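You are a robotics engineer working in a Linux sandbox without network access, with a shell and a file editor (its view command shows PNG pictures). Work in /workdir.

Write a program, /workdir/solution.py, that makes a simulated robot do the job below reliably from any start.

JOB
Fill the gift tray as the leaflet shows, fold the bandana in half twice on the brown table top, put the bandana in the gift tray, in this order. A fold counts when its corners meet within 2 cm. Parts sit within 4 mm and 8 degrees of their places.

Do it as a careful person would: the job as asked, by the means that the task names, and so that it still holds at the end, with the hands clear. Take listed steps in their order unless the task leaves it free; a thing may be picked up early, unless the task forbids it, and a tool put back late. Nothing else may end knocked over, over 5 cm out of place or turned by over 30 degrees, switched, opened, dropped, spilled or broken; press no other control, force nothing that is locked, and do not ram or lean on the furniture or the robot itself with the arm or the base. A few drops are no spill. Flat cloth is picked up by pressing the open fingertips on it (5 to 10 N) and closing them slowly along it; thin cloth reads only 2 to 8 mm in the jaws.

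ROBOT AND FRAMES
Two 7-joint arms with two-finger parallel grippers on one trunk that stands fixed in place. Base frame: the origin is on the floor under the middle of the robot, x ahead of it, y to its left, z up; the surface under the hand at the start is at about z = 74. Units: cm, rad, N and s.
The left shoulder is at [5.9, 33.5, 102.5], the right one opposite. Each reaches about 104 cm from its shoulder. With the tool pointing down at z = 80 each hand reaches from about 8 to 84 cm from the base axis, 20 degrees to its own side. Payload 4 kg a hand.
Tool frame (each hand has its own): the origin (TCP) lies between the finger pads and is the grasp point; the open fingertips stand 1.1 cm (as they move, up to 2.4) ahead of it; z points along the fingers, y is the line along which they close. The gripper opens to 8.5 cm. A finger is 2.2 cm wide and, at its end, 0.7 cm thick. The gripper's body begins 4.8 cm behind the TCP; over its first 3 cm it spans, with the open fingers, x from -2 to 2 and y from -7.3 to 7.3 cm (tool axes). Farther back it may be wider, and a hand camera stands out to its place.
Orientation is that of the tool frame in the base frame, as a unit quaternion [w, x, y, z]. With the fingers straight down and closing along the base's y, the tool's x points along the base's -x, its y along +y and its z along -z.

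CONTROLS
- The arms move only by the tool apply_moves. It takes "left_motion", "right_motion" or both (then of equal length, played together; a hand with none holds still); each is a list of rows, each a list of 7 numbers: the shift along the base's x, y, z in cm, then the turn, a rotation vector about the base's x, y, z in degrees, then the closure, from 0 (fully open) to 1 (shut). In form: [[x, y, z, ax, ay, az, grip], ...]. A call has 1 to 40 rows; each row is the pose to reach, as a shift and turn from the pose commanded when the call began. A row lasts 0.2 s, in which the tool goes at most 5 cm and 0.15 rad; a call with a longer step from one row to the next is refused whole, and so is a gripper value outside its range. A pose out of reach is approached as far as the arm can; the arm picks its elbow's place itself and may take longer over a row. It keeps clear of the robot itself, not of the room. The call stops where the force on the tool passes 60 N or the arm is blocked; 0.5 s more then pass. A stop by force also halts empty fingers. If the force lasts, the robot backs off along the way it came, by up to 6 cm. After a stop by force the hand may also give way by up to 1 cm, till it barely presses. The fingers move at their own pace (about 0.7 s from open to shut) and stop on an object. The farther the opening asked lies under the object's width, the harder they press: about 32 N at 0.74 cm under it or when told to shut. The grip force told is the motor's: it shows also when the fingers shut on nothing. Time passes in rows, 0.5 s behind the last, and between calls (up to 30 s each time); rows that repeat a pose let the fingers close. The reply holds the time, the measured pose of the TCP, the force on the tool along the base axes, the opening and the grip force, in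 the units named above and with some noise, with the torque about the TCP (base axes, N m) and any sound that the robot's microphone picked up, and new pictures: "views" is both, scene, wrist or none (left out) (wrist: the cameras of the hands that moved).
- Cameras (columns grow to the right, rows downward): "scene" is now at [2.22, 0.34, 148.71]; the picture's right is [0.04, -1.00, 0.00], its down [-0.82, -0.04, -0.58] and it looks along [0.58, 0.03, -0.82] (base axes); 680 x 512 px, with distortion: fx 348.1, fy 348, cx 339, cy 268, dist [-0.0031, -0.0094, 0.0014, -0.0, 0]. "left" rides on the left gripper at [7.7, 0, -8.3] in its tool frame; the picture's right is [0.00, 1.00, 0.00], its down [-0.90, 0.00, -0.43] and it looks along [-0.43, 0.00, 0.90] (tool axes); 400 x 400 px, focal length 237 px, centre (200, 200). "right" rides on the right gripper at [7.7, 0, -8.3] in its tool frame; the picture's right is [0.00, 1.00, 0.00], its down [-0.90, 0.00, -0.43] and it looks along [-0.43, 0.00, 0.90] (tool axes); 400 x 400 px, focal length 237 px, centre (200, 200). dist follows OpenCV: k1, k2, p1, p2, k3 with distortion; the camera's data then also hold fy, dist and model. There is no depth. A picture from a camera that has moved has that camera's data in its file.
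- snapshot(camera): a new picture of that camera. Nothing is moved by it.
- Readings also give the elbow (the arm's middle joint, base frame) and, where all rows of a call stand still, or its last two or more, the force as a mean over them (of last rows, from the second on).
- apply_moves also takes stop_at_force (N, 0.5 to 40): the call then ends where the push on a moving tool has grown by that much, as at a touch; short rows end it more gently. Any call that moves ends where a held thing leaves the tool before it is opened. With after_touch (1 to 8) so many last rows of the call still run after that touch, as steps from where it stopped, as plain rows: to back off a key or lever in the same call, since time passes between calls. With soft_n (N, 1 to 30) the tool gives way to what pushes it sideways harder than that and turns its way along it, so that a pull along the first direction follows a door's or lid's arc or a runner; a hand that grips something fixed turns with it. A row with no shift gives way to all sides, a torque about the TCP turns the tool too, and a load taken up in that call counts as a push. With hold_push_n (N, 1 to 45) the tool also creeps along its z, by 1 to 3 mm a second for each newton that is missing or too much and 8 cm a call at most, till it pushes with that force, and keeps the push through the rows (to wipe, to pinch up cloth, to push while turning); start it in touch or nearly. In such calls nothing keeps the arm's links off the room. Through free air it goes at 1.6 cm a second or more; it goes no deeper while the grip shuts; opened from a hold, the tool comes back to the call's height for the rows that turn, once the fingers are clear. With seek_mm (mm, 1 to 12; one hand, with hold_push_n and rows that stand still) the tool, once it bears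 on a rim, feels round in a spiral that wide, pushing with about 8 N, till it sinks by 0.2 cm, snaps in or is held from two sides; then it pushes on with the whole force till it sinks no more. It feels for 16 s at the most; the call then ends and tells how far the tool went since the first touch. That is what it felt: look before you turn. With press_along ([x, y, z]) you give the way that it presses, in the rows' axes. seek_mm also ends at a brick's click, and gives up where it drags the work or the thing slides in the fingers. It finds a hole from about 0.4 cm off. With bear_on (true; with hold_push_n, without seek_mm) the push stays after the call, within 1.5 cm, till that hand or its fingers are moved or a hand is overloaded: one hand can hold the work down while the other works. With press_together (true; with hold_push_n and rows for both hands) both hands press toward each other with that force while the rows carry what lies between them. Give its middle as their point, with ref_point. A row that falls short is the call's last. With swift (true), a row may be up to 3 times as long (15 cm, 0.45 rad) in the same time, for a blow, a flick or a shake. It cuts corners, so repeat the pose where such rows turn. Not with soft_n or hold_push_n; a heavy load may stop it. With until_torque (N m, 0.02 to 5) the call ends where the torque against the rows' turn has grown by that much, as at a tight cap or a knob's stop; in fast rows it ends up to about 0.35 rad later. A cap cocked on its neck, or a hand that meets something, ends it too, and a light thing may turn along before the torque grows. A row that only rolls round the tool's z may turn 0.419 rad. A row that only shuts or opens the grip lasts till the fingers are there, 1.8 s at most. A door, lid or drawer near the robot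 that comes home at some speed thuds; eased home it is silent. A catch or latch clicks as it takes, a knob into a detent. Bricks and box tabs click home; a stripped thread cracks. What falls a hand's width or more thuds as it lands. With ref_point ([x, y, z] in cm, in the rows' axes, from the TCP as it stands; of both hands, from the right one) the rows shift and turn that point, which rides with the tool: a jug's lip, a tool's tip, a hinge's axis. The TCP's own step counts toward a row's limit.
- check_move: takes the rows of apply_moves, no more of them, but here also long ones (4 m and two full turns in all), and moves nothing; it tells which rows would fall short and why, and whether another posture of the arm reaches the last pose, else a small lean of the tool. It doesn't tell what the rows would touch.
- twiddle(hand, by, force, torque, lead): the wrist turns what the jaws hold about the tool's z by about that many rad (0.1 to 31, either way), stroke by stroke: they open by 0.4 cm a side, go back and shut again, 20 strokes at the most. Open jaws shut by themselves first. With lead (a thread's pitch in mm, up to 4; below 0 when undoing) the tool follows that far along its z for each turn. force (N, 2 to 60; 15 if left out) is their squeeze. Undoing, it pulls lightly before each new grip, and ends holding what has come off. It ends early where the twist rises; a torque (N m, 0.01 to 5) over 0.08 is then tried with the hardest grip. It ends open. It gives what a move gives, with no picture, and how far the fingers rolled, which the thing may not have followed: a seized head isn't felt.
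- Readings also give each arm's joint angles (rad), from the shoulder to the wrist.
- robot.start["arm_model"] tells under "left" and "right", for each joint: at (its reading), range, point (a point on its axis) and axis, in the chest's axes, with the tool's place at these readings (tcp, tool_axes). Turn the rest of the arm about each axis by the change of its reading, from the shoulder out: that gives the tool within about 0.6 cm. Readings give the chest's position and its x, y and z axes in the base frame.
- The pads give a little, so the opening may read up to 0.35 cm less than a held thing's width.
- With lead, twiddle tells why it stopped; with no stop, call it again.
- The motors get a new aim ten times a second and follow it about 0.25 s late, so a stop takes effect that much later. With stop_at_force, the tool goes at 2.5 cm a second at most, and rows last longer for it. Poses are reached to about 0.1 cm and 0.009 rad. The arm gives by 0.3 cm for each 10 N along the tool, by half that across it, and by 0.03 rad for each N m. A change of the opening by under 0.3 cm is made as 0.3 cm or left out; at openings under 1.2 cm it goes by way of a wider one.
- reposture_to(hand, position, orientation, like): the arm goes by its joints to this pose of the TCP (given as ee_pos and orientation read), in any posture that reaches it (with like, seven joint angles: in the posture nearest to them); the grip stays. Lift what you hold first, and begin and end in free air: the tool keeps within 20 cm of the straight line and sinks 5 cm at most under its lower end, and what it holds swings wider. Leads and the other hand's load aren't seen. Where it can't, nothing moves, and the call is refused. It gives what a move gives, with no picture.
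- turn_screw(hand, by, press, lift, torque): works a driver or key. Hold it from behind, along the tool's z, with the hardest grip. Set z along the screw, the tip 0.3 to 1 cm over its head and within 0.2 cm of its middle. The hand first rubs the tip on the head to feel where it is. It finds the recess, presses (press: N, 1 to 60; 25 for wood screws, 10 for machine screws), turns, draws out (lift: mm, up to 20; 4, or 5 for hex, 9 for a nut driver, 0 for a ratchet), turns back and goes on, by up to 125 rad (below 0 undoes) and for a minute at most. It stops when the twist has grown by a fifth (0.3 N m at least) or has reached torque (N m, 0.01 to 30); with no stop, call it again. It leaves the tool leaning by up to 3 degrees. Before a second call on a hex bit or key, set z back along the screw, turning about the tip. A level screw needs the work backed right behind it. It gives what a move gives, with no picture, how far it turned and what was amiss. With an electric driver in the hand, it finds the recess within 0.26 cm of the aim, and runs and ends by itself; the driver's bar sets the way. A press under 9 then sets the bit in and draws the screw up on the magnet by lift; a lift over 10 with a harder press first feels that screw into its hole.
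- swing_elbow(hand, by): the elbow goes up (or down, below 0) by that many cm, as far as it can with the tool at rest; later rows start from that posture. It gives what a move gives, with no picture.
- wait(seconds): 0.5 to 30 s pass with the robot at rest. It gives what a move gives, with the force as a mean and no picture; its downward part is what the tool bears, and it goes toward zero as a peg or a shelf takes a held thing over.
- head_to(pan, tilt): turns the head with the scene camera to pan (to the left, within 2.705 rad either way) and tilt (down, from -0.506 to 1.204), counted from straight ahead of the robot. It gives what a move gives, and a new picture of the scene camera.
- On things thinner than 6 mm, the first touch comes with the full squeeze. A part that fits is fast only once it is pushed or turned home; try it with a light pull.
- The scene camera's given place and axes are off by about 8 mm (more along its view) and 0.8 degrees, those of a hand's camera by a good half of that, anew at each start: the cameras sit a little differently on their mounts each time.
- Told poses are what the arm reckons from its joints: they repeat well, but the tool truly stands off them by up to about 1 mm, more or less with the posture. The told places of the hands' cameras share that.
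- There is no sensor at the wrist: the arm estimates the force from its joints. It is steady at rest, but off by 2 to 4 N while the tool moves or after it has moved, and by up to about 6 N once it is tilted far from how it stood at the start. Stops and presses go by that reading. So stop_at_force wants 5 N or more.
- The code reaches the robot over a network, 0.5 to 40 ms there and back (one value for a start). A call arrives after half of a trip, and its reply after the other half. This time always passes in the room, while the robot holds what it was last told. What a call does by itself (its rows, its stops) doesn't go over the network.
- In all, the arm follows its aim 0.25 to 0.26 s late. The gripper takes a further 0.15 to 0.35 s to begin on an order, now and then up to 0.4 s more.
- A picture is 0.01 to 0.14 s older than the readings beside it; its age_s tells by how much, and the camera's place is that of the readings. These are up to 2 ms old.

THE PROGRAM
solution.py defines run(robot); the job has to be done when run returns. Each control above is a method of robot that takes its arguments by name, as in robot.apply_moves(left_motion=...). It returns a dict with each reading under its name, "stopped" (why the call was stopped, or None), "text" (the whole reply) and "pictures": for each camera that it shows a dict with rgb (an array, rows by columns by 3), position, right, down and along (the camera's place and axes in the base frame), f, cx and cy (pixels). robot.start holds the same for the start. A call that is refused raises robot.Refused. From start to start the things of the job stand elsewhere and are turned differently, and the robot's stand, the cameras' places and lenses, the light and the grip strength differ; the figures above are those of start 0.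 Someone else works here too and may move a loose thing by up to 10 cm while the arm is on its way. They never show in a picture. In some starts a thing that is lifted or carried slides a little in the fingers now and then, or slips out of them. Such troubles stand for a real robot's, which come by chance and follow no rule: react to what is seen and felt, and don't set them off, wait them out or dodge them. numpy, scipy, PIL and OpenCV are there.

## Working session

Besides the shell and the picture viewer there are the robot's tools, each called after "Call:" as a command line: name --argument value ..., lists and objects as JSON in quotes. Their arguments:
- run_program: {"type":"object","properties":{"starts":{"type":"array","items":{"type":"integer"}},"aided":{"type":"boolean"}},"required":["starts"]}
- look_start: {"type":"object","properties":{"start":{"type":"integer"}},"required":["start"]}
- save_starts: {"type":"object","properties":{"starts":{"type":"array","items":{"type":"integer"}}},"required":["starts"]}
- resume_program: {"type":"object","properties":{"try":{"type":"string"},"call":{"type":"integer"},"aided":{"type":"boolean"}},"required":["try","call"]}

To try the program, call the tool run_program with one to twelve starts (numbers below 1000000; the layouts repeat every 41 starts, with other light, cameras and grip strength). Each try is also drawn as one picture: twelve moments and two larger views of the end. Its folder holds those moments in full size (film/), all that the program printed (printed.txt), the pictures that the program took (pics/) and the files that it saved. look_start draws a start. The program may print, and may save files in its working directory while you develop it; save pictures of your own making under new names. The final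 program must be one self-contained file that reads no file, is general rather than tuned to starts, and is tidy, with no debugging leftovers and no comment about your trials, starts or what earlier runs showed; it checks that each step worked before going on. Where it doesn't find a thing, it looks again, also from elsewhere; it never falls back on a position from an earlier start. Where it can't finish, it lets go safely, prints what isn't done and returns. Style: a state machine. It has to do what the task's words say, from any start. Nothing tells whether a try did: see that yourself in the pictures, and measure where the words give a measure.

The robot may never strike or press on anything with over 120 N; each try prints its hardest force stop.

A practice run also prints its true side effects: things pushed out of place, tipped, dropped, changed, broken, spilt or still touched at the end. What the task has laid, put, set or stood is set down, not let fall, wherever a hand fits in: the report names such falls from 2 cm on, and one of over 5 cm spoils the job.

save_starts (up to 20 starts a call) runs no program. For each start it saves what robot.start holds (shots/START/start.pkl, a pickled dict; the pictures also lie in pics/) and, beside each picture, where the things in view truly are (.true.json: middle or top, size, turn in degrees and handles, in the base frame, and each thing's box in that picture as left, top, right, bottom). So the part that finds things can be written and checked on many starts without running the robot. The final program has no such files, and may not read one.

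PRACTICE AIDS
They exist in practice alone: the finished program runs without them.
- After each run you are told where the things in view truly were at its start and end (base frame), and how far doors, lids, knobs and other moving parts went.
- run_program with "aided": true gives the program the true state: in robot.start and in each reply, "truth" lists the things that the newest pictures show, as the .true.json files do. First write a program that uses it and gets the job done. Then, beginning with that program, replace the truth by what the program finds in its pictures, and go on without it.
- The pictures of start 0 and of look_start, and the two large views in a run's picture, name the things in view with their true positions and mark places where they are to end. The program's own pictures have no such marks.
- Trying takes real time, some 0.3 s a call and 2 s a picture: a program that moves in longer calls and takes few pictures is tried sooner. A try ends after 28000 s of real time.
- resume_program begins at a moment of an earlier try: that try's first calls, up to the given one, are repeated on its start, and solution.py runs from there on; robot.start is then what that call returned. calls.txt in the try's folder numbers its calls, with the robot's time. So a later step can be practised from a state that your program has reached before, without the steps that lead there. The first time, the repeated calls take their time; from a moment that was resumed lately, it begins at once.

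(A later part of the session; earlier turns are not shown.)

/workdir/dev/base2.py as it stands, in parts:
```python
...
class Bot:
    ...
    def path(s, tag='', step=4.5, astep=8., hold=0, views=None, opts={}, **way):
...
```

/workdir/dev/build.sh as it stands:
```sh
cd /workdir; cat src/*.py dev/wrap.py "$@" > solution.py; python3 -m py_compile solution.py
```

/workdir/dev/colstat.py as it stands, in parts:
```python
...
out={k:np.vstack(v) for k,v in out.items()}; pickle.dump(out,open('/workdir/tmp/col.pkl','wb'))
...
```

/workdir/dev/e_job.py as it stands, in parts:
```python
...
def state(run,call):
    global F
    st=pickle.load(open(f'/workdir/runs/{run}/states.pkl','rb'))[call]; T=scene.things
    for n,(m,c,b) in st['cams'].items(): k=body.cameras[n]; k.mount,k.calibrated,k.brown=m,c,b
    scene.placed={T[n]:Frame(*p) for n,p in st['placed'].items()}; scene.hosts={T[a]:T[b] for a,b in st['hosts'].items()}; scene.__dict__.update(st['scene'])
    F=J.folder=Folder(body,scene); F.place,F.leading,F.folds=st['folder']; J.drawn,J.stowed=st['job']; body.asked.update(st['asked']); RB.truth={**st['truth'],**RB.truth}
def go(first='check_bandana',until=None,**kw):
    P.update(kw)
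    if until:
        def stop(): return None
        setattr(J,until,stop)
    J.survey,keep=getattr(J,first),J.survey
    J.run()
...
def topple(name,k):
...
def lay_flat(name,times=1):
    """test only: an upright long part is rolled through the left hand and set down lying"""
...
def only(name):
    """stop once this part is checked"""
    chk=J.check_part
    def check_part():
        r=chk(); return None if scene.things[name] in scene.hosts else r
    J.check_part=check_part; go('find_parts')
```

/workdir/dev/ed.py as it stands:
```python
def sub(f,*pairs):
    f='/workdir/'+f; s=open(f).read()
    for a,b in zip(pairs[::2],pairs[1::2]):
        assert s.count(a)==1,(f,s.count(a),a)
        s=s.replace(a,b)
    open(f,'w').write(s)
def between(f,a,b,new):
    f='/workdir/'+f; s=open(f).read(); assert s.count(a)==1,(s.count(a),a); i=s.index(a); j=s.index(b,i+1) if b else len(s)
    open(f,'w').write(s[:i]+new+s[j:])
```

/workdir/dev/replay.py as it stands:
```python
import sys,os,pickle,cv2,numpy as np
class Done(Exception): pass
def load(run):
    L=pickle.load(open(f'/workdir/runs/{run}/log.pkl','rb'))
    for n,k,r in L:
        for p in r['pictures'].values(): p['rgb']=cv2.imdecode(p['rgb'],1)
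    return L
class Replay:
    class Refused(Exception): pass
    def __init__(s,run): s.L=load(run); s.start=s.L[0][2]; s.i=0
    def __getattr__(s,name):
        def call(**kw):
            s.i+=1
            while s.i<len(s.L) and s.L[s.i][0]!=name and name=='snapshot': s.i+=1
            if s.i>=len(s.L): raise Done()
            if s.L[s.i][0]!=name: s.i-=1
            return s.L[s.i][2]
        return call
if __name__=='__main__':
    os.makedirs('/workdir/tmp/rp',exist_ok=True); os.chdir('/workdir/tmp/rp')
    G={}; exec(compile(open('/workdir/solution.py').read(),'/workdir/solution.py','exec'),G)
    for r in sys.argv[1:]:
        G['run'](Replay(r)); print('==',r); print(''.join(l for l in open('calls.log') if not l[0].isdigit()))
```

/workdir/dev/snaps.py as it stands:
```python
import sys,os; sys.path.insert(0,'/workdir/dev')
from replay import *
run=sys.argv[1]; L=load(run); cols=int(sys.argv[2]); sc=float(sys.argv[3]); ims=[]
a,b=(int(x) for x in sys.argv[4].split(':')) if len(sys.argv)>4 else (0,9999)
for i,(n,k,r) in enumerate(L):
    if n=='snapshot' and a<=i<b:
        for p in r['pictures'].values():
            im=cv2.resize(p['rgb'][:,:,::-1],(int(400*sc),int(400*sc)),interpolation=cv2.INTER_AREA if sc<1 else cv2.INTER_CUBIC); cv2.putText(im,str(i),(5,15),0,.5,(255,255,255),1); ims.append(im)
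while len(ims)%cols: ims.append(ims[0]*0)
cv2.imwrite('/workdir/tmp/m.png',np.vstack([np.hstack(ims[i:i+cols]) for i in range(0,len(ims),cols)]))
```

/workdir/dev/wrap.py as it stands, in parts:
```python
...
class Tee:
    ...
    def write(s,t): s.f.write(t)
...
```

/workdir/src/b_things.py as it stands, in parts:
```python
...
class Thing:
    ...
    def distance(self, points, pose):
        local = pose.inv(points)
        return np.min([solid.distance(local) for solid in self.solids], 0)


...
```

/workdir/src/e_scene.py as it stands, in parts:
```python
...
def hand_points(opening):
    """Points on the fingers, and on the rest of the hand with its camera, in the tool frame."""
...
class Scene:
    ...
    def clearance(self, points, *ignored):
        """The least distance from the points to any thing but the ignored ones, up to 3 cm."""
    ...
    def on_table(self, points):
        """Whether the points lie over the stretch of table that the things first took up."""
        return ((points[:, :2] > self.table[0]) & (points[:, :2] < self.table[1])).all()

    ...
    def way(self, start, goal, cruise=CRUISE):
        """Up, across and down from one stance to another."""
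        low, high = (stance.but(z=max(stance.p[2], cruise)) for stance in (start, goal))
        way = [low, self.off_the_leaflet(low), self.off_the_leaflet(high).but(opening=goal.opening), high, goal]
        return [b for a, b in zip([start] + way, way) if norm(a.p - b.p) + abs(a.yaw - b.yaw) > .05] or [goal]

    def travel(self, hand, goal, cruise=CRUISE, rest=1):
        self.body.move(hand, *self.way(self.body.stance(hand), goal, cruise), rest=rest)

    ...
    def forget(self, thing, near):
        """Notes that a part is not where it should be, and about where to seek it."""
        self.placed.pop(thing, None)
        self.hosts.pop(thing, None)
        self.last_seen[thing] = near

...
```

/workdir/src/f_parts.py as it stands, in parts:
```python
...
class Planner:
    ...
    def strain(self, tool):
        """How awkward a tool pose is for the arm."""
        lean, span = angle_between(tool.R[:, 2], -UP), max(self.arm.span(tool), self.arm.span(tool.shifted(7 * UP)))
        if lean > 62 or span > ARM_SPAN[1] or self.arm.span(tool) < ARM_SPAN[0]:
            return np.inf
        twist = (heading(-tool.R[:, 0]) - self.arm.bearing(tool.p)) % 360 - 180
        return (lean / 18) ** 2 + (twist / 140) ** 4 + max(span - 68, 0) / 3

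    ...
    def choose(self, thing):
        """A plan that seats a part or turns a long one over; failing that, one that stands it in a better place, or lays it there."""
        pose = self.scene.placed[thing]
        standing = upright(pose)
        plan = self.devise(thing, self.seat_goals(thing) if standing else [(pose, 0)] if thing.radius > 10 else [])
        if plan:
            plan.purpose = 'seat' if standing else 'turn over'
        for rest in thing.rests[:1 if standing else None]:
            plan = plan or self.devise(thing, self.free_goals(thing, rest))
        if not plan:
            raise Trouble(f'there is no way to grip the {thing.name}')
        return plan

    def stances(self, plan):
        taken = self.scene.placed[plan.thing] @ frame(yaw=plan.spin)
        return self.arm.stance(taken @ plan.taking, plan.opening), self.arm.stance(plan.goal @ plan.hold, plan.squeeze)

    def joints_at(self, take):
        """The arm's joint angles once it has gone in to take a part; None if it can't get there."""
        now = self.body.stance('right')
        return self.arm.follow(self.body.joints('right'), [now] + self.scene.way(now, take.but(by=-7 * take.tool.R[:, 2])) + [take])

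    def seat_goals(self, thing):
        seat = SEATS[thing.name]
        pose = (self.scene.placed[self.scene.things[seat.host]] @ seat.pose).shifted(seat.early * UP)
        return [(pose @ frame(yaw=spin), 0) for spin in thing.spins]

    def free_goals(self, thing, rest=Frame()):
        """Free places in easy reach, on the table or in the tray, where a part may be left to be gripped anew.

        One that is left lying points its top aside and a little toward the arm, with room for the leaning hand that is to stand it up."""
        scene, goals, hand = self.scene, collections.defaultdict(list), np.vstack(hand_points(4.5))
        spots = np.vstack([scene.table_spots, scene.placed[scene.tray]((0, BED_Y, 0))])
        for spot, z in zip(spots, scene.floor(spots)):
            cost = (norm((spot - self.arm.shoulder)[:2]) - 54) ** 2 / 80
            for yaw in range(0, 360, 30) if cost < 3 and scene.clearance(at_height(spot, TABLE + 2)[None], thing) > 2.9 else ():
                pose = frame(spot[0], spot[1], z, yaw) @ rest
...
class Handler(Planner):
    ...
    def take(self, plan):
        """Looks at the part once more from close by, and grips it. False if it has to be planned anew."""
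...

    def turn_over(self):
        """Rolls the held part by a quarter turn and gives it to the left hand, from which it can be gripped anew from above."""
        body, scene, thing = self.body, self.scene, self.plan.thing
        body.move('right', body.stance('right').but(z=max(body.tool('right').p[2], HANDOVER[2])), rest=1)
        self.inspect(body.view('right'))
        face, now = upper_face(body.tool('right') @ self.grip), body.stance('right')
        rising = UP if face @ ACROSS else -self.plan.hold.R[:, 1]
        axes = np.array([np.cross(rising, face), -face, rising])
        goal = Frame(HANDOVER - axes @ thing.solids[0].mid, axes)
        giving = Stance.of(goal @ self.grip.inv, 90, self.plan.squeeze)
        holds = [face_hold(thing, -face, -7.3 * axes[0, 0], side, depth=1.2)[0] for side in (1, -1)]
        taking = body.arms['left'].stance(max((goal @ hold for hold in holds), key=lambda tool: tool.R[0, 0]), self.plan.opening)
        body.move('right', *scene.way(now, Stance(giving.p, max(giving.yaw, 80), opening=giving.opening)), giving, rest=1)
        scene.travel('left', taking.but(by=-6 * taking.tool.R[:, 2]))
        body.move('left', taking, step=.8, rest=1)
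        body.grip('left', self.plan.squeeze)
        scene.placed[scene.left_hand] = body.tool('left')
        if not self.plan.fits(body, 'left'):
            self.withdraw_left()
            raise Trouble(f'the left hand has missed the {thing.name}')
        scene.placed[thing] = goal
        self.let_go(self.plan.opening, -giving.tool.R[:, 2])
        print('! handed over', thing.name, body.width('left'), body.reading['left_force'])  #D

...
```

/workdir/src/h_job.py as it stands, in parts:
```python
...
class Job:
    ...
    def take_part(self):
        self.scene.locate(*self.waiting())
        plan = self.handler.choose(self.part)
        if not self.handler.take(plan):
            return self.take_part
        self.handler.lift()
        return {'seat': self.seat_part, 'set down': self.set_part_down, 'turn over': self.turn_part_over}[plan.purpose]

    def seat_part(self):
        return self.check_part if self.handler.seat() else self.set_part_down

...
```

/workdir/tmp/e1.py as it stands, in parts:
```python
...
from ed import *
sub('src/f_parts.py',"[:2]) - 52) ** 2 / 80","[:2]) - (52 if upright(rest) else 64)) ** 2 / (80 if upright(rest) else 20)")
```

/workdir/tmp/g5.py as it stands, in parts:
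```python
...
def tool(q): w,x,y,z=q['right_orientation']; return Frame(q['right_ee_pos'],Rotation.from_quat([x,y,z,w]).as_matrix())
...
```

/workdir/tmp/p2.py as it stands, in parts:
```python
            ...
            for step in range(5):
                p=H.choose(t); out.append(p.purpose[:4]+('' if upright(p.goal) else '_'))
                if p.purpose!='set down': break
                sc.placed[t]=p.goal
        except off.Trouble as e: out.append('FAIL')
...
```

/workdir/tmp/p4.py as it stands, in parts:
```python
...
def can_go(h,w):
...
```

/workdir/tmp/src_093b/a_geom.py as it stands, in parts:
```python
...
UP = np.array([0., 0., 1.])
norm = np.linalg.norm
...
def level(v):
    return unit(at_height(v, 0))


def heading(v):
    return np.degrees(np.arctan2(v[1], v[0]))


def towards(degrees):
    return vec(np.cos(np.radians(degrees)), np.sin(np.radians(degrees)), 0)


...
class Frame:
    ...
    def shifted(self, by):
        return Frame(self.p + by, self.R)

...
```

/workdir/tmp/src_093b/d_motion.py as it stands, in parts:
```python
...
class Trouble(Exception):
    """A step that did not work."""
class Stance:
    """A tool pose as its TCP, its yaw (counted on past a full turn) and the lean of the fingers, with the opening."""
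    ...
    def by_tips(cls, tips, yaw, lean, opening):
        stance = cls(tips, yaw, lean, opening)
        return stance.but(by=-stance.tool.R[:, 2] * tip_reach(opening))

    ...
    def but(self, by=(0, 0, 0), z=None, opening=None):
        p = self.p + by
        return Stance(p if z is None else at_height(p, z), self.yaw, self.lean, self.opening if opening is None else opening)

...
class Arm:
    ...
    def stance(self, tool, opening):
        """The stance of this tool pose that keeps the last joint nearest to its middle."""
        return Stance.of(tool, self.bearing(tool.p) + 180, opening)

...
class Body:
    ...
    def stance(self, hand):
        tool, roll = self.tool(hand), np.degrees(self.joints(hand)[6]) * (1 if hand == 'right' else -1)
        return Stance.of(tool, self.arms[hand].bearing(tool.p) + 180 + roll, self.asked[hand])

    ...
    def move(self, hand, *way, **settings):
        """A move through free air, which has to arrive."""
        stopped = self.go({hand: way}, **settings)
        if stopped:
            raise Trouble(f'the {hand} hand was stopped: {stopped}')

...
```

```bash
cd /workdir && python3 - <<'E'
import sys; sys.path.insert(0,'dev')
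from ed import *
sub('src/f_parts.py',
"""        if not plan:
            raise Trouble(f'there is no way to grip the {thing.name}')
        return plan
""","""        return plan

    def shove(self, thing):
        \"\"\"The stances from and to which the fingertips push a part a little way, toward the arm if there is room.\"\"\"
        scene, pose, opening = self.scene, self.scene.placed[thing], min(.7 * thing.radius, 6)
        points, hand, options = pose(thing.points), np.vstack(hand_points(opening)), []
        middle = points.mean(0)
        outward, floor = level(middle - self.arm.shoulder), scene.floor(middle[None])[0]
        for aside, lean, spin in itertools.product(range(-150, 181, 30), (0, 15, 30, 45), (0, 180)):
            ahead = towards(heading(-outward) + aside)
            on_part = self.arm.stance(Stance.by_tips(middle, heading(ahead) + spin, outward * lean, opening).tool, opening)
            on_part = on_part.but(by=(floor + .35 - on_part.tool(hand)[:, 2].min()) * UP)
            start = next(stance for stance in (on_part.but(by=-back * ahead) for back in np.arange(1, 40, .5))
                         if thing.distance(np.vstack([stance.tool(hand) + up * UP for up in (0, 1.5, 3)]), pose).min() > .6)
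            for length in (7, 4):
                end = start.but(by=length * ahead)
                swept = np.vstack([points + k * ahead for k in range(1, length + 1)] + [start.tool(hand), end.tool(hand)])
                if scene.on_table(swept.mean(0)[None] + 3 * ahead) or abs(aside) < 45:
                    room = max(scene.clearance(swept, thing), .02)
                    options.append((self.strain(start.tool) + abs(aside) / 20 + 1 / room - length / 3, start, end))
        for cost, start, end in sorted(options, key=lambda option: option[0])[:30]:
            if cost < np.inf and self.body.can_go('right', scene.way(self.body.stance('right'), start) + [end]):
                return start, end
        raise Trouble(f'there is no way to grip or push the {thing.name}')
""",
"""    def turn_over(self):""","""    def push(self, thing):
        start, end = self.shove(thing)
        self.scene.travel('right', start.but(by=4 * UP))
        if not self.body.go({'right': [start]}, step=.5, rest=1, stop_at_force=7):
            self.body.go({'right': [end]}, step=.5, stop_at_force=10)
        now = self.body.stance('right')
        self.body.move('right', now.but(by=level(start.p - end.p) + .5 * UP), now.but(by=level(start.p - end.p) + 7 * UP), step=2)
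        self.scene.forget(thing, self.scene.placed[thing].p + now.p - start.p)
        print('! pushed', thing.name, start.p, now.p, start.lean)  #D

    def turn_over(self):""")
sub('src/h_job.py',
"""        if not self.handler.take(plan):
""","""        if not plan:
            return self.push_part
        if not self.handler.take(plan):
""",
"""    def seat_part(self):""","""    def push_part(self):
        \"\"\"A part that can't be gripped where it lies is pushed to another place.\"\"\"
        self.handler.push(self.part)
        return self.take_part

    def seat_part(self):""")
s=open('tmp/p2.py').read().replace("p=H.choose(t); out","p=H.choose(t)\n                if not p: a,b=H.shove(t); sc.placed[t]=sc.placed[t].shifted((b.p-a.p)*.85); out.append('push%.0f lean%.0f'%(norm(b.p-a.p),norm(a.lean))); continue\n                out")
open('tmp/p2.py','w').write(s)
E
sh dev/build.sh dev/e_job.py; (python3 tmp/p2.py 5 'green,pink,divider' 110_start103 110_start47 111_start111 111_start74 > tmp/o1.txt &  python3 tmp/p2.py 1 'pot,gold ring,blue,divider' 112_start15 112_start11  > tmp/o2.txt; wait); cat tmp/o1.txt tmp/o2.txt
cat > tmp/queue.txt <<'E'
state('112_start13',36); lay_flat('insert',1); only('insert')
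state('112_start13',140); topple('pot',1); only('pot')
state('112_start13',156); topple('gold ring',1); J.handler.push(scene.things['silver ring']); only('gold ring')
E
```

```text
110_start103 green 1 at 56 room 1.2 ['set _', 'set ', 'seat'] 9s
110_start103 green 2 at 50 room 1.4 ['set _', 'set ', 'seat'] 10s
110_start103 pink 1 at 61 room 3.0 ['set _', 'set ', 'seat'] 9s
110_start103 pink 2 at 51 room 3.0 ['set ', 'seat'] 2s
110_start103 divider 1 at 55 room 2.7 ['turn_'] 0s
110_start103 divider 2 at 64 room 3.0 ['seat'] 0s
110_start103 divider 3 at 57 room 2.6 ['seat'] 0s
110_start47 green 1 at 47 room 3.0 ['set ', 'seat'] 3s
110_start47 green 2 at 44 room 3.0 ['set ', 'seat'] 4s
110_start47 pink 1 at 55 room 3.0 ['set ', 'seat'] 8s
110_start47 pink 2 at 56 room 3.0 ['set ', 'seat'] 2s
110_start47 divider 1 at 69 room 1.4 ['turn_'] 0s
110_start47 divider 2 at 67 room 3.0 ['seat'] 1s
110_start47 divider 3 at 65 room 2.7 ['seat'] 0s
111_start111 green 1 at 57 room 3.0 ['set ', 'seat'] 6s
111_start111 green 2 at 55 room 2.8 ['set ', 'seat'] 8s
111_start111 pink 1 at 71 room 3.0 ['set ', 'seat'] 3s
111_start111 pink 2 at 65 room 3.0 ['set ', 'seat'] 2s
111_start111 divider 1 at 82 room 2.0 ['turn_'] 0s
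111_start111 divider 2 at 81 room 2.0 ['seat'] 0s
111_start111 divider 3 at 78 room 1.2 ['seat'] 0s
111_start74 green 1 at 39 room 3.0 ['set _', 'set ', 'seat'] 6s
111_start74 green 2 at 43 room 3.0 ['set ', 'seat'] 4s
111_start74 pink 1 at 55 room 3.0 ['set ', 'seat'] 4s
111_start74 pink 2 at 53 room 3.0 ['set ', 'seat'] 3s
111_start74 divider 1 at 64 room 2.2 ['turn_'] 0s
111_start74 divider 2 at 68 room 3.0 ['seat'] 0s
111_start74 divider 3 at 67 room 3.0 ['seat'] 0s
112_start15 pot 1 at 44 room 0.5 ['set ', 'seat'] 9s
112_start15 pot 2 at 38 room 3.0 ['set _', 'set ', 'seat'] 8s
112_start15 gold ring 1 at 60 room 3.0 ['set ', 'seat'] 4s
112_start15 blue 1 at 51 room 3.0 ['set ', 'seat'] 3s
112_start15 blue 2 at 47 room 3.0 ['set ', 'seat'] 3s
112_start15 divider 1 at 76 room 1.2 ['push7 lean15', 'push7 lean15', 'push7 lean15', 'push7 lean15', 'push7 lean15'] 24s
112_start15 divider 2 at 75 room 3.0 ['seat'] 1s
112_start15 divider 3 at 76 room 2.0 ['seat'] 0s
112_start11 pot 1 at 48 room 3.0 ['set ', 'seat'] 3s
112_start11 pot 2 at 50 room 3.0 ['set _', 'set ', 'seat'] 7s
112_start11 gold ring 1 at 37 room 3.0 ['set ', 'seat'] 7s
112_start11 blue 1 at 70 room 3.0 ['set _', 'set ', 'seat'] 5s
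112_start11 blue 2 at 74 room 3.0 ['push7 lean15', 'set ', 'seat'] 5s
112_start11 divider 1 at 61 room 0.7 ['turn_'] 0s
112_start11 divider 2 at 67 room 0.4 ['seat'] 0s
112_start11 divider 3 at 67 room 3.0 ['seat'] 0s
```

```bash
cd /workdir && python3 - <<'E'
import sys; sys.path.insert(0,'dev')
from ed import *
between('src/f_parts.py',"            for length in (7, 4):","        for cost, start, end in sorted(options",
"""            for length in (7, 4) if scene.clearance(start.tool(hand), thing) > .2 else ():
                end = start.but(by=length * ahead)
                swept = np.vstack([points + k * ahead for k in range(1, length + 1)] + [end.tool(hand)])
                if scene.on_table(middle[None] + (length + 3) * ahead) or abs(aside) < 45:
                    room = max(scene.clearance(swept, thing), .3)
                    options.append((self.strain(start.tool) + abs(aside) / 15 + 1 / room - length / 3, start, end))
""")
E
sh dev/build.sh dev/e_job.py; python3 tmp/p2.py 1 'pot,gold ring,blue,divider' 112_start15 | grep divi
```

```text
112_start15 divider 1 at 76 room 1.2 ['push7 lean15', 'turn_'] 6s
112_start15 divider 2 at 75 room 3.0 ['seat'] 0s
112_start15 divider 3 at 76 room 2.0 ['seat'] 0s
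```

Call:
resume_program --try "112_start13" --call 36 --aided true

```text
start 13: the program ran to its end; ended at 242 s after 72 calls; force stops 0; side effects: none; picture: runs/118_start13/film.png
truly, at the start (base frame, cm): gift tray middle [52.8, -39.3, 75.5], turned 172.0 degrees; divider bar middle [66.8, -4.4, 75.8], turned 88.0 degrees; velvet insert middle [56.2, -6.6, 77.3], turned -103.0 degrees; yellow miniature middle [74.1, -0.2, 76.5], turned -115.0 degrees; green miniature middle [44.3, -15.6, 76.5], turned 98.0 degrees; blue miniature middle [48.0, -4.0, 76.5], turned 85.0 degrees; pink miniature middle [44.5, -3.1, 76.5], turned 104.0 degrees; hand cream pot middle [40.3, -9.4, 75.6], turned 91.0 degrees; gold scarf ring middle [45.8, 7.8, 74.7], turned -34.0 degrees; silver scarf ring middle [69.3, 10.1, 74.7], turned -92.0 degrees; bandana middle [58.0, 31.6, 74.2], its own corners [[39.5, 45.1, 74.2], [43.9, 13.6, 74.1], [76.3, 17.2, 74.3], [72.2, 50.0, 74.1]], 94% lying open; brown table top top [70.5, 2.0, 74.0], turned -90.0 degrees; gift tray top [53.3, -35.6, 74.4], turned 172.0 degrees; leaflet middle [85.4, -32.7, 87.3], turned -101.0 degrees
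truly, at the end (base frame, cm): gift tray middle [53.1, -39.8, 75.5], turned 172.0 degrees; divider bar middle [52.1, -46.5, 76.2], turned 173.0 degrees; velvet insert middle [51.6, -50.7, 77.7], turned 172.0 degrees; yellow miniature middle [74.1, -0.2, 76.5], turned -115.0 degrees; green miniature middle [44.3, -15.6, 76.5], turned 98.0 degrees; blue miniature middle [48.0, -4.0, 76.5], turned 85.0 degrees; pink miniature middle [44.5, -3.1, 76.5], turned 104.0 degrees; hand cream pot middle [40.3, -9.4, 75.6], turned 91.0 degrees; gold scarf ring middle [45.8, 7.8, 74.7], turned -34.0 degrees; silver scarf ring middle [69.3, 10.1, 74.7], turned -92.0 degrees; bandana middle [58.0, 31.6, 74.2], its own corners [[39.5, 45.1, 74.2], [43.9, 13.6, 74.1], [76.3, 17.2, 74.3], [72.2, 50.0, 74.1]], 94% lying open; brown table top top [70.5, 2.0, 74.0], turned -90.0 degrees; gift tray top [53.6, -36.0, 74.4], turned 172.0 degrees; leaflet middle [85.4, -32.7, 87.3], turned -101.0 degrees
ok
! END divider 0.06 -0.16 -0.00 insert -0.03 0.14 -0.00 yellow -7.05 -53.14 -2.60 green 17.21 -33.74 -2.60 blue 12.06 -45.74 -2.60 pink 12.56 -46.15 -2.60 pot 12.19 -39.33 -2.60 gold ring 5.50 -57.12 -4.20 silver ring -17.46 -62.67 -5.70 | cloth 46.2 at 5.1 -67.5 top 76.0 real 239
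```

Call:
resume_program --try "112_start13" --call 140 --aided true

```text
start 13: the program ran to its end; ended at 379 s after 65 calls; force stops 0; side effects: none; picture: runs/119_start13/film.png
truly, at the start (base frame, cm): gift tray middle [52.8, -39.3, 75.5], turned 172.0 degrees; divider bar middle [66.8, -4.4, 75.8], turned 88.0 degrees; velvet insert middle [56.2, -6.6, 77.3], turned -103.0 degrees; yellow miniature middle [74.1, -0.2, 76.5], turned -115.0 degrees; green miniature middle [44.3, -15.6, 76.5], turned 98.0 degrees; blue miniature middle [48.0, -4.0, 76.5], turned 85.0 degrees; pink miniature middle [44.5, -3.1, 76.5], turned 104.0 degrees; hand cream pot middle [40.3, -9.4, 75.6], turned 91.0 degrees; gold scarf ring middle [45.8, 7.8, 74.7], turned -34.0 degrees; silver scarf ring middle [69.3, 10.1, 74.7], turned -92.0 degrees; bandana middle [58.0, 31.6, 74.2], its own corners [[39.5, 45.1, 74.2], [43.9, 13.6, 74.1], [76.3, 17.2, 74.3], [72.2, 50.0, 74.1]], 94% lying open; brown table top top [70.5, 2.0, 74.0], turned -90.0 degrees; gift tray top [53.3, -35.6, 74.4], turned 172.0 degrees; leaflet middle [85.4, -32.7, 87.3], turned -101.0 degrees
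truly, at the end (base frame, cm): gift tray middle [53.1, -39.8, 75.5], turned 172.0 degrees; divider bar middle [52.2, -46.5, 76.2], turned 173.0 degrees; velvet insert middle [51.6, -50.7, 77.7], turned 173.0 degrees; yellow miniature middle [59.7, -51.7, 79.1], turned 173.0 degrees; green miniature middle [56.6, -51.3, 79.1], turned -8.0 degrees; blue miniature middle [53.5, -50.9, 79.1], turned -8.0 degrees; pink miniature middle [50.5, -50.6, 79.1], turned -7.0 degrees; hand cream pot middle [46.9, -50.1, 78.2], turned 97.0 degrees; gold scarf ring middle [45.8, 7.8, 74.7], turned -34.0 degrees; silver scarf ring middle [69.3, 10.1, 74.7], turned -92.0 degrees; bandana middle [58.0, 31.6, 74.2], its own corners [[39.5, 45.1, 74.2], [43.9, 13.6, 74.1], [76.3, 17.2, 74.3], [72.2, 50.0, 74.1]], 94% lying open; brown table top top [70.5, 2.0, 74.0], turned -90.0 degrees; gift tray top [53.6, -36.0, 74.4], turned 172.0 degrees; leaflet middle [85.4, -32.7, 87.3], turned -101.0 degrees
ok
! END divider -0.04 -0.17 -0.00 insert -0.03 0.14 -0.00 gold ring 4.50 -57.36 -4.20 silver ring -18.55 -62.50 -5.70 | cloth 46.2 at 5.1 -67.5 top 76.0 real 153
```

Call:
resume_program --try "112_start13" --call 156 --aided true

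```text
start 13: the program ran to its end; ended at 382 s after 56 calls; force stops 0; side effects: none; picture: runs/120_start13/film.png
truly, at the start (base frame, cm): gift tray middle [52.8, -39.3, 75.5], turned 172.0 degrees; divider bar middle [66.8, -4.4, 75.8], turned 88.0 degrees; velvet insert middle [56.2, -6.6, 77.3], turned -103.0 degrees; yellow miniature middle [74.1, -0.2, 76.5], turned -115.0 degrees; green miniature middle [44.3, -15.6, 76.5], turned 98.0 degrees; blue miniature middle [48.0, -4.0, 76.5], turned 85.0 degrees; pink miniature middle [44.5, -3.1, 76.5], turned 104.0 degrees; hand cream pot middle [40.3, -9.4, 75.6], turned 91.0 degrees; gold scarf ring middle [45.8, 7.8, 74.7], turned -34.0 degrees; silver scarf ring middle [69.3, 10.1, 74.7], turned -92.0 degrees; bandana middle [58.0, 31.6, 74.2], its own corners [[39.5, 45.1, 74.2], [43.9, 13.6, 74.1], [76.3, 17.2, 74.3], [72.2, 50.0, 74.1]], 94% lying open; brown table top top [70.5, 2.0, 74.0], turned -90.0 degrees; gift tray top [53.3, -35.6, 74.4], turned 172.0 degrees; leaflet middle [85.4, -32.7, 87.3], turned -101.0 degrees
truly, at the end (base frame, cm): gift tray middle [53.1, -39.8, 75.5], turned 172.0 degrees; divider bar middle [52.1, -46.5, 76.2], turned 173.0 degrees; velvet insert middle [51.5, -50.6, 77.7], turned 172.0 degrees; yellow miniature middle [59.6, -51.7, 79.1], turned 172.0 degrees; green miniature middle [56.5, -51.3, 79.1], turned -8.0 degrees; blue miniature middle [53.4, -50.9, 79.1], turned -8.0 degrees; pink miniature middle [50.3, -50.5, 79.1], turned -8.0 degrees; hand cream pot middle [46.7, -49.9, 78.2], turned 84.0 degrees; gold scarf ring middle [43.1, -49.4, 78.9], turned -47.0 degrees; silver scarf ring middle [64.2, 6.6, 74.7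], turned -99.0 degrees; bandana middle [58.0, 31.6, 74.2], its own corners [[39.5, 45.1, 74.2], [43.9, 13.6, 74.1], [76.3, 17.2, 74.3], [72.2, 50.0, 74.1]], 94% lying open; brown table top top [70.5, 2.0, 74.0], turned -90.0 degrees; gift tray top [53.6, -36.0, 74.4], turned 172.0 degrees
ok
! END divider 0.06 -0.16 -0.00 insert 0.08 0.06 -0.00 silver ring -13.01 -58.41 -5.70 | cloth 46.2 at 5.1 -67.5 top 76.0 real 142
```

```bash
cd /workdir && for r in 118 119 120; do grep -E '^!|found|plan|STATE t|held|seat ' runs/${r}_start13/calls.log | cut -c1-125 | grep -v END; done; python3 dev/snaps.py 119_start13 5 0.55; cp tmp/m.png tmp/m1.png; python3 dev/snaps.py 120_start13 5 0.55
```

```text
! job state('112_start13',36); lay_flat('insert',1); only('insert')
  plan insert -3.0 [0.  0.  4.2] lean [0. 0.] [0. 0.] yaw 257 257
  held 145 0.75 [-0.01 -0.03 -0.02] [ 0.09  0.25 -0.13]
  held 141 0.75 [-0.03 -0.01 -0.01] [ 0.08  0.16 -0.04]
! handed over insert 5.51 [1.6, 1.7, -2.5]
  plan insert -3.0 [ 0.  -3.5  1.9] lean [0. 0.] [0. 0.] yaw 180 180
  held 24 0.78 [ 0.02 -0.1   0.01] [-0.17  0.12 -0.37]
! laid flat insert [54.28 -6.09 76.8 ] [ 0. -1.  0.]
  found insert 0.82 60 0.19 [55.72 -6.87 74.  ] -106.5 [0. 0. 1.]
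  found insert 0.82 71 0.23 [55.74 -6.86 74.  ] 72.9 [ 0. -0.  1.]
  found insert 0.89 150 0.6 [53.99 -5.98 76.8 ] 76.5 [-0.  1.  0.]
  found insert 0.89 74 0.73 [57.96 -6.93 76.8 ] -103.2 [-0.  1. -0.]
  found insert 0.93 247 0.93 [54.28 -6.06 76.8 ] -103.3 [-0. -1. -0.]
  found insert 0.93 74 0.73 [57.96 -6.93 76.8 ] 76.8 [ 0. -1. -0.]
  found insert 0.8 42 0.4 [56.28 -6.22 79.2 ] 84.6 [-0.14 -0.   -0.99]
  found insert 0.8 59 0.57 [55.08 -6.8  79.2 ] -103.2 [-0.14 -0.   -0.99]
STATE take_part insert 0
  plan insert -3.0 [ 0.  -3.5  1.9] lean [-0.  0.] [-0.  0.] yaw 257 257
  held 40 0.85 [-0.04 -0.05  0.01] [-0.03  0.03 -0.12]
STATE turn_part_over insert 0
  held 39 0.89 [ 0.05 -0.01  0.16] [-0.03 -0.58 -0.06]
! handed over insert 3.76 [0.8, 1.4, -2.4]
STATE take_part insert 1
  plan insert 2.7 [0.   0.   4.75] lean [0. 0.] [ 0.03 -0.06] yaw 360 172
  held 161 0.8 [-0.07  0.11  0.14] [ 0.2   0.8  -0.16]
  held 169 0.81 [-0.08 -0.17 -0.02] [-0.53  0.08 -0.05]
  seat insert -0.03 [-0.1, 1.9, -1.2]
! job state('112_start13',140); topple('pot',1); only('pot')
  plan pot 16.1 [-1.03  0.    2.93] lean [-44.92   2.69] [45. -0.] yaw 177 180
  held 6 0.5 [0. 0. 0.] [0. 0. 0.]
! toppled pot [ 64.  -14.   75.6] [-1.  0.  0.]
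  found pot 0.91 41 0.8 [ 62.83 -13.88  74.  ] 130.4 [ 0. -0.  1.]
  found pot 0.98 34 0.77 [ 64.53 -13.51  75.6 ] -7.1 [-1.  0. -0.]
  found pot 0.94 33 0.63 [ 62.28 -13.46  77.2 ] -31.3 [-0. -0. -1.]
STATE take_part pot 0
  plan pot 1.1 [0.   0.   4.21] lean [0. 0.] [ 0.09 -0.06] yaw 177 173
  held 7 0.44 [0. 0. 0.] [0. 0. 0.]
! pot reversed
STATE take_part pot 1
  plan pot 18.7 [-1.87  0.    0.82] lean [ 43.31 -41.53] [-15.    25.98] yaw 136 120
  found pot 0.94 35 0.69 [ 62.12 -12.8   74.  ] 173.4 [ 0. -0.  1.]
  found pot 0.97 46 0.92 [ 60.55 -13.54  75.6 ] 4.9 [-1.  0.  0.]
  found pot 0.78 13 0.25 [ 61.52 -13.96  77.2 ] -170.6 [ 0. -0. -1.]
STATE take_part pot 2
  plan pot 4.8 [-1.46  0.    1.9 ] lean [0. 0.] [-0.  0.] yaw 362 300
  held 28 0.8 [0.05 0.05 0.01] [-0.   -0.22 -0.06]
! pot reversed
STATE take_part pot 3
  plan pot 22.7 [-0.73  0.    3.17] lean [59.98  1.62] [-30.   0.] yaw 182 180
  held 33 0.92 [-0.   -0.08 -0.01] [-0.04  0.15  0.02]
  held 32 0.9 [ 0.03 -0.06 -0.04] [ 0.    0.24 -0.  ]
! set down pot [49. -2. 74.] 0.1
STATE take_part pot 4
  plan pot 1.1 [0.   0.   4.21] lean [0. 0.] [ 0.09 -0.06] yaw 195 188
  held 28 0.85 [-0.01 -0.07  0.01] [-0.07 -0.06  0.  ]
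  held 25 0.79 [-0.   -0.06  0.  ] [-0.03  0.73  0.  ]
  held 26 0.82 [-0.    0.01  0.02] [-0.02 -0.2  -0.  ]
  seat pot 0.05 [-0.6, -1.0, -0.2]
! job state('112_start13',156); topple('gold ring',1); J.handler.push(scene.things['silver ring']); only('gold ring')
  plan gold ring 17.0 [-1.32  0.    2.77] lean [-39.39  21.75] [45. -0.] yaw 151 180
  held 33 0.95 [-0.01  0.02  0.01] [ 0.04  0.03 -0.04]
! toppled gold ring [ 61.  -11.   75.3] [-1.  0.  0.]
! pushed silver ring [71.15 11.42 77.03] [65.42  7.43 77.06] [24.71 17.01]
  found gold ring 0.73 38 0.75 [ 60.24 -11.72  74.  ] 105.2 [-0. -0.  1.]
  found gold ring 0.89 18 0.41 [ 59.06 -12.86  75.3 ] 171.7 [-1.  0. -0.]
  found gold ring 0.45 0 0.0 [27.86 -4.66 75.3 ] 86.8 [-1. -0.  0.]
  found gold ring 0.69 66 0.65 [ 60.24 -11.68  74.  ] -165.3 [-0. -0.  1.]
  found gold ring 0.86 41 0.47 [ 59.21 -10.84  75.3 ] -176.2 [-1. -0. -0.]
  found gold ring 0.4 0 0.0 [27.66 -4.51 75.3 ] -94.9 [-1. -0. -0.]
  found gold ring 0.39 0 0.0 [27.88 -5.25 75.3 ] 171.6 [-1.  0.  0.]
  found gold ring 0.68 71 0.7 [ 60.27 -11.65  74.  ] -176.9 [-0.  0.  1.]
  found gold ring 0.89 31 0.37 [ 59.2 -10.3  75.3] -177.4 [-1.  0. -0.]
  found gold ring 0.41 0 0.0 [25.28 -4.93 74.  ] 71.0 [0. 0. 1.]
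  found gold ring 0.48 0 0.0 [26.11 -5.52 75.3 ] 73.8 [-1. -0.  0.]
  found gold ring 0.35 0 0.0 [26.6  -3.45 75.3 ] -117.1 [-1.  0.  0.]
  found gold ring 0.71 73 0.72 [ 60.36 -11.7   74.  ] 76.1 [-0.  0.  1.]
  found gold ring 0.9 58 0.91 [ 61.11 -11.61  75.3 ] -5.6 [-1.  0. -0.]
  found silver ring 0.66 51 1.0 [64.16  6.69 74.  ] -46.0 [0. 0. 1.]
  found silver ring 0.78 28 0.78 [ 48.91 -24.85  75.7 ] -52.1 [-1. -0. -0.]
STATE take_part gold ring 0
  plan gold ring 23.6 [-1.11  0.    3.06] lean [59.87 -3.93] [-30.   0.] yaw 176 180
  held 14 0.59 [ 0.01 -0.02  0.02] [-0.05  0.01  0.03]
  held 17 0.66 [-0.27 -0.03  0.16] [-0.01  0.12  0.01]
! slid in hand gold ring [-0.27 -0.03  0.16] 0.66
! set down gold ring [49. -2. 74.] 0.01
STATE take_part gold ring 1
  plan gold ring 1.1 [0.   0.   2.66] lean [0. 0.] [ 0.1  -0.07] yaw 195 187
  held 27 0.8 [-0.04 -0.1   0.  ] [-0.12  0.03  0.  ]
  held 20 0.71 [-0.    0.   -0.05] [ 0.   -0.02 -0.  ]
  held 21 0.73 [0.   0.01 0.04] [-0.01 -0.22 -0.  ]
  seat gold ring 0.08 [-0.2, 1.5, 0.5]
```

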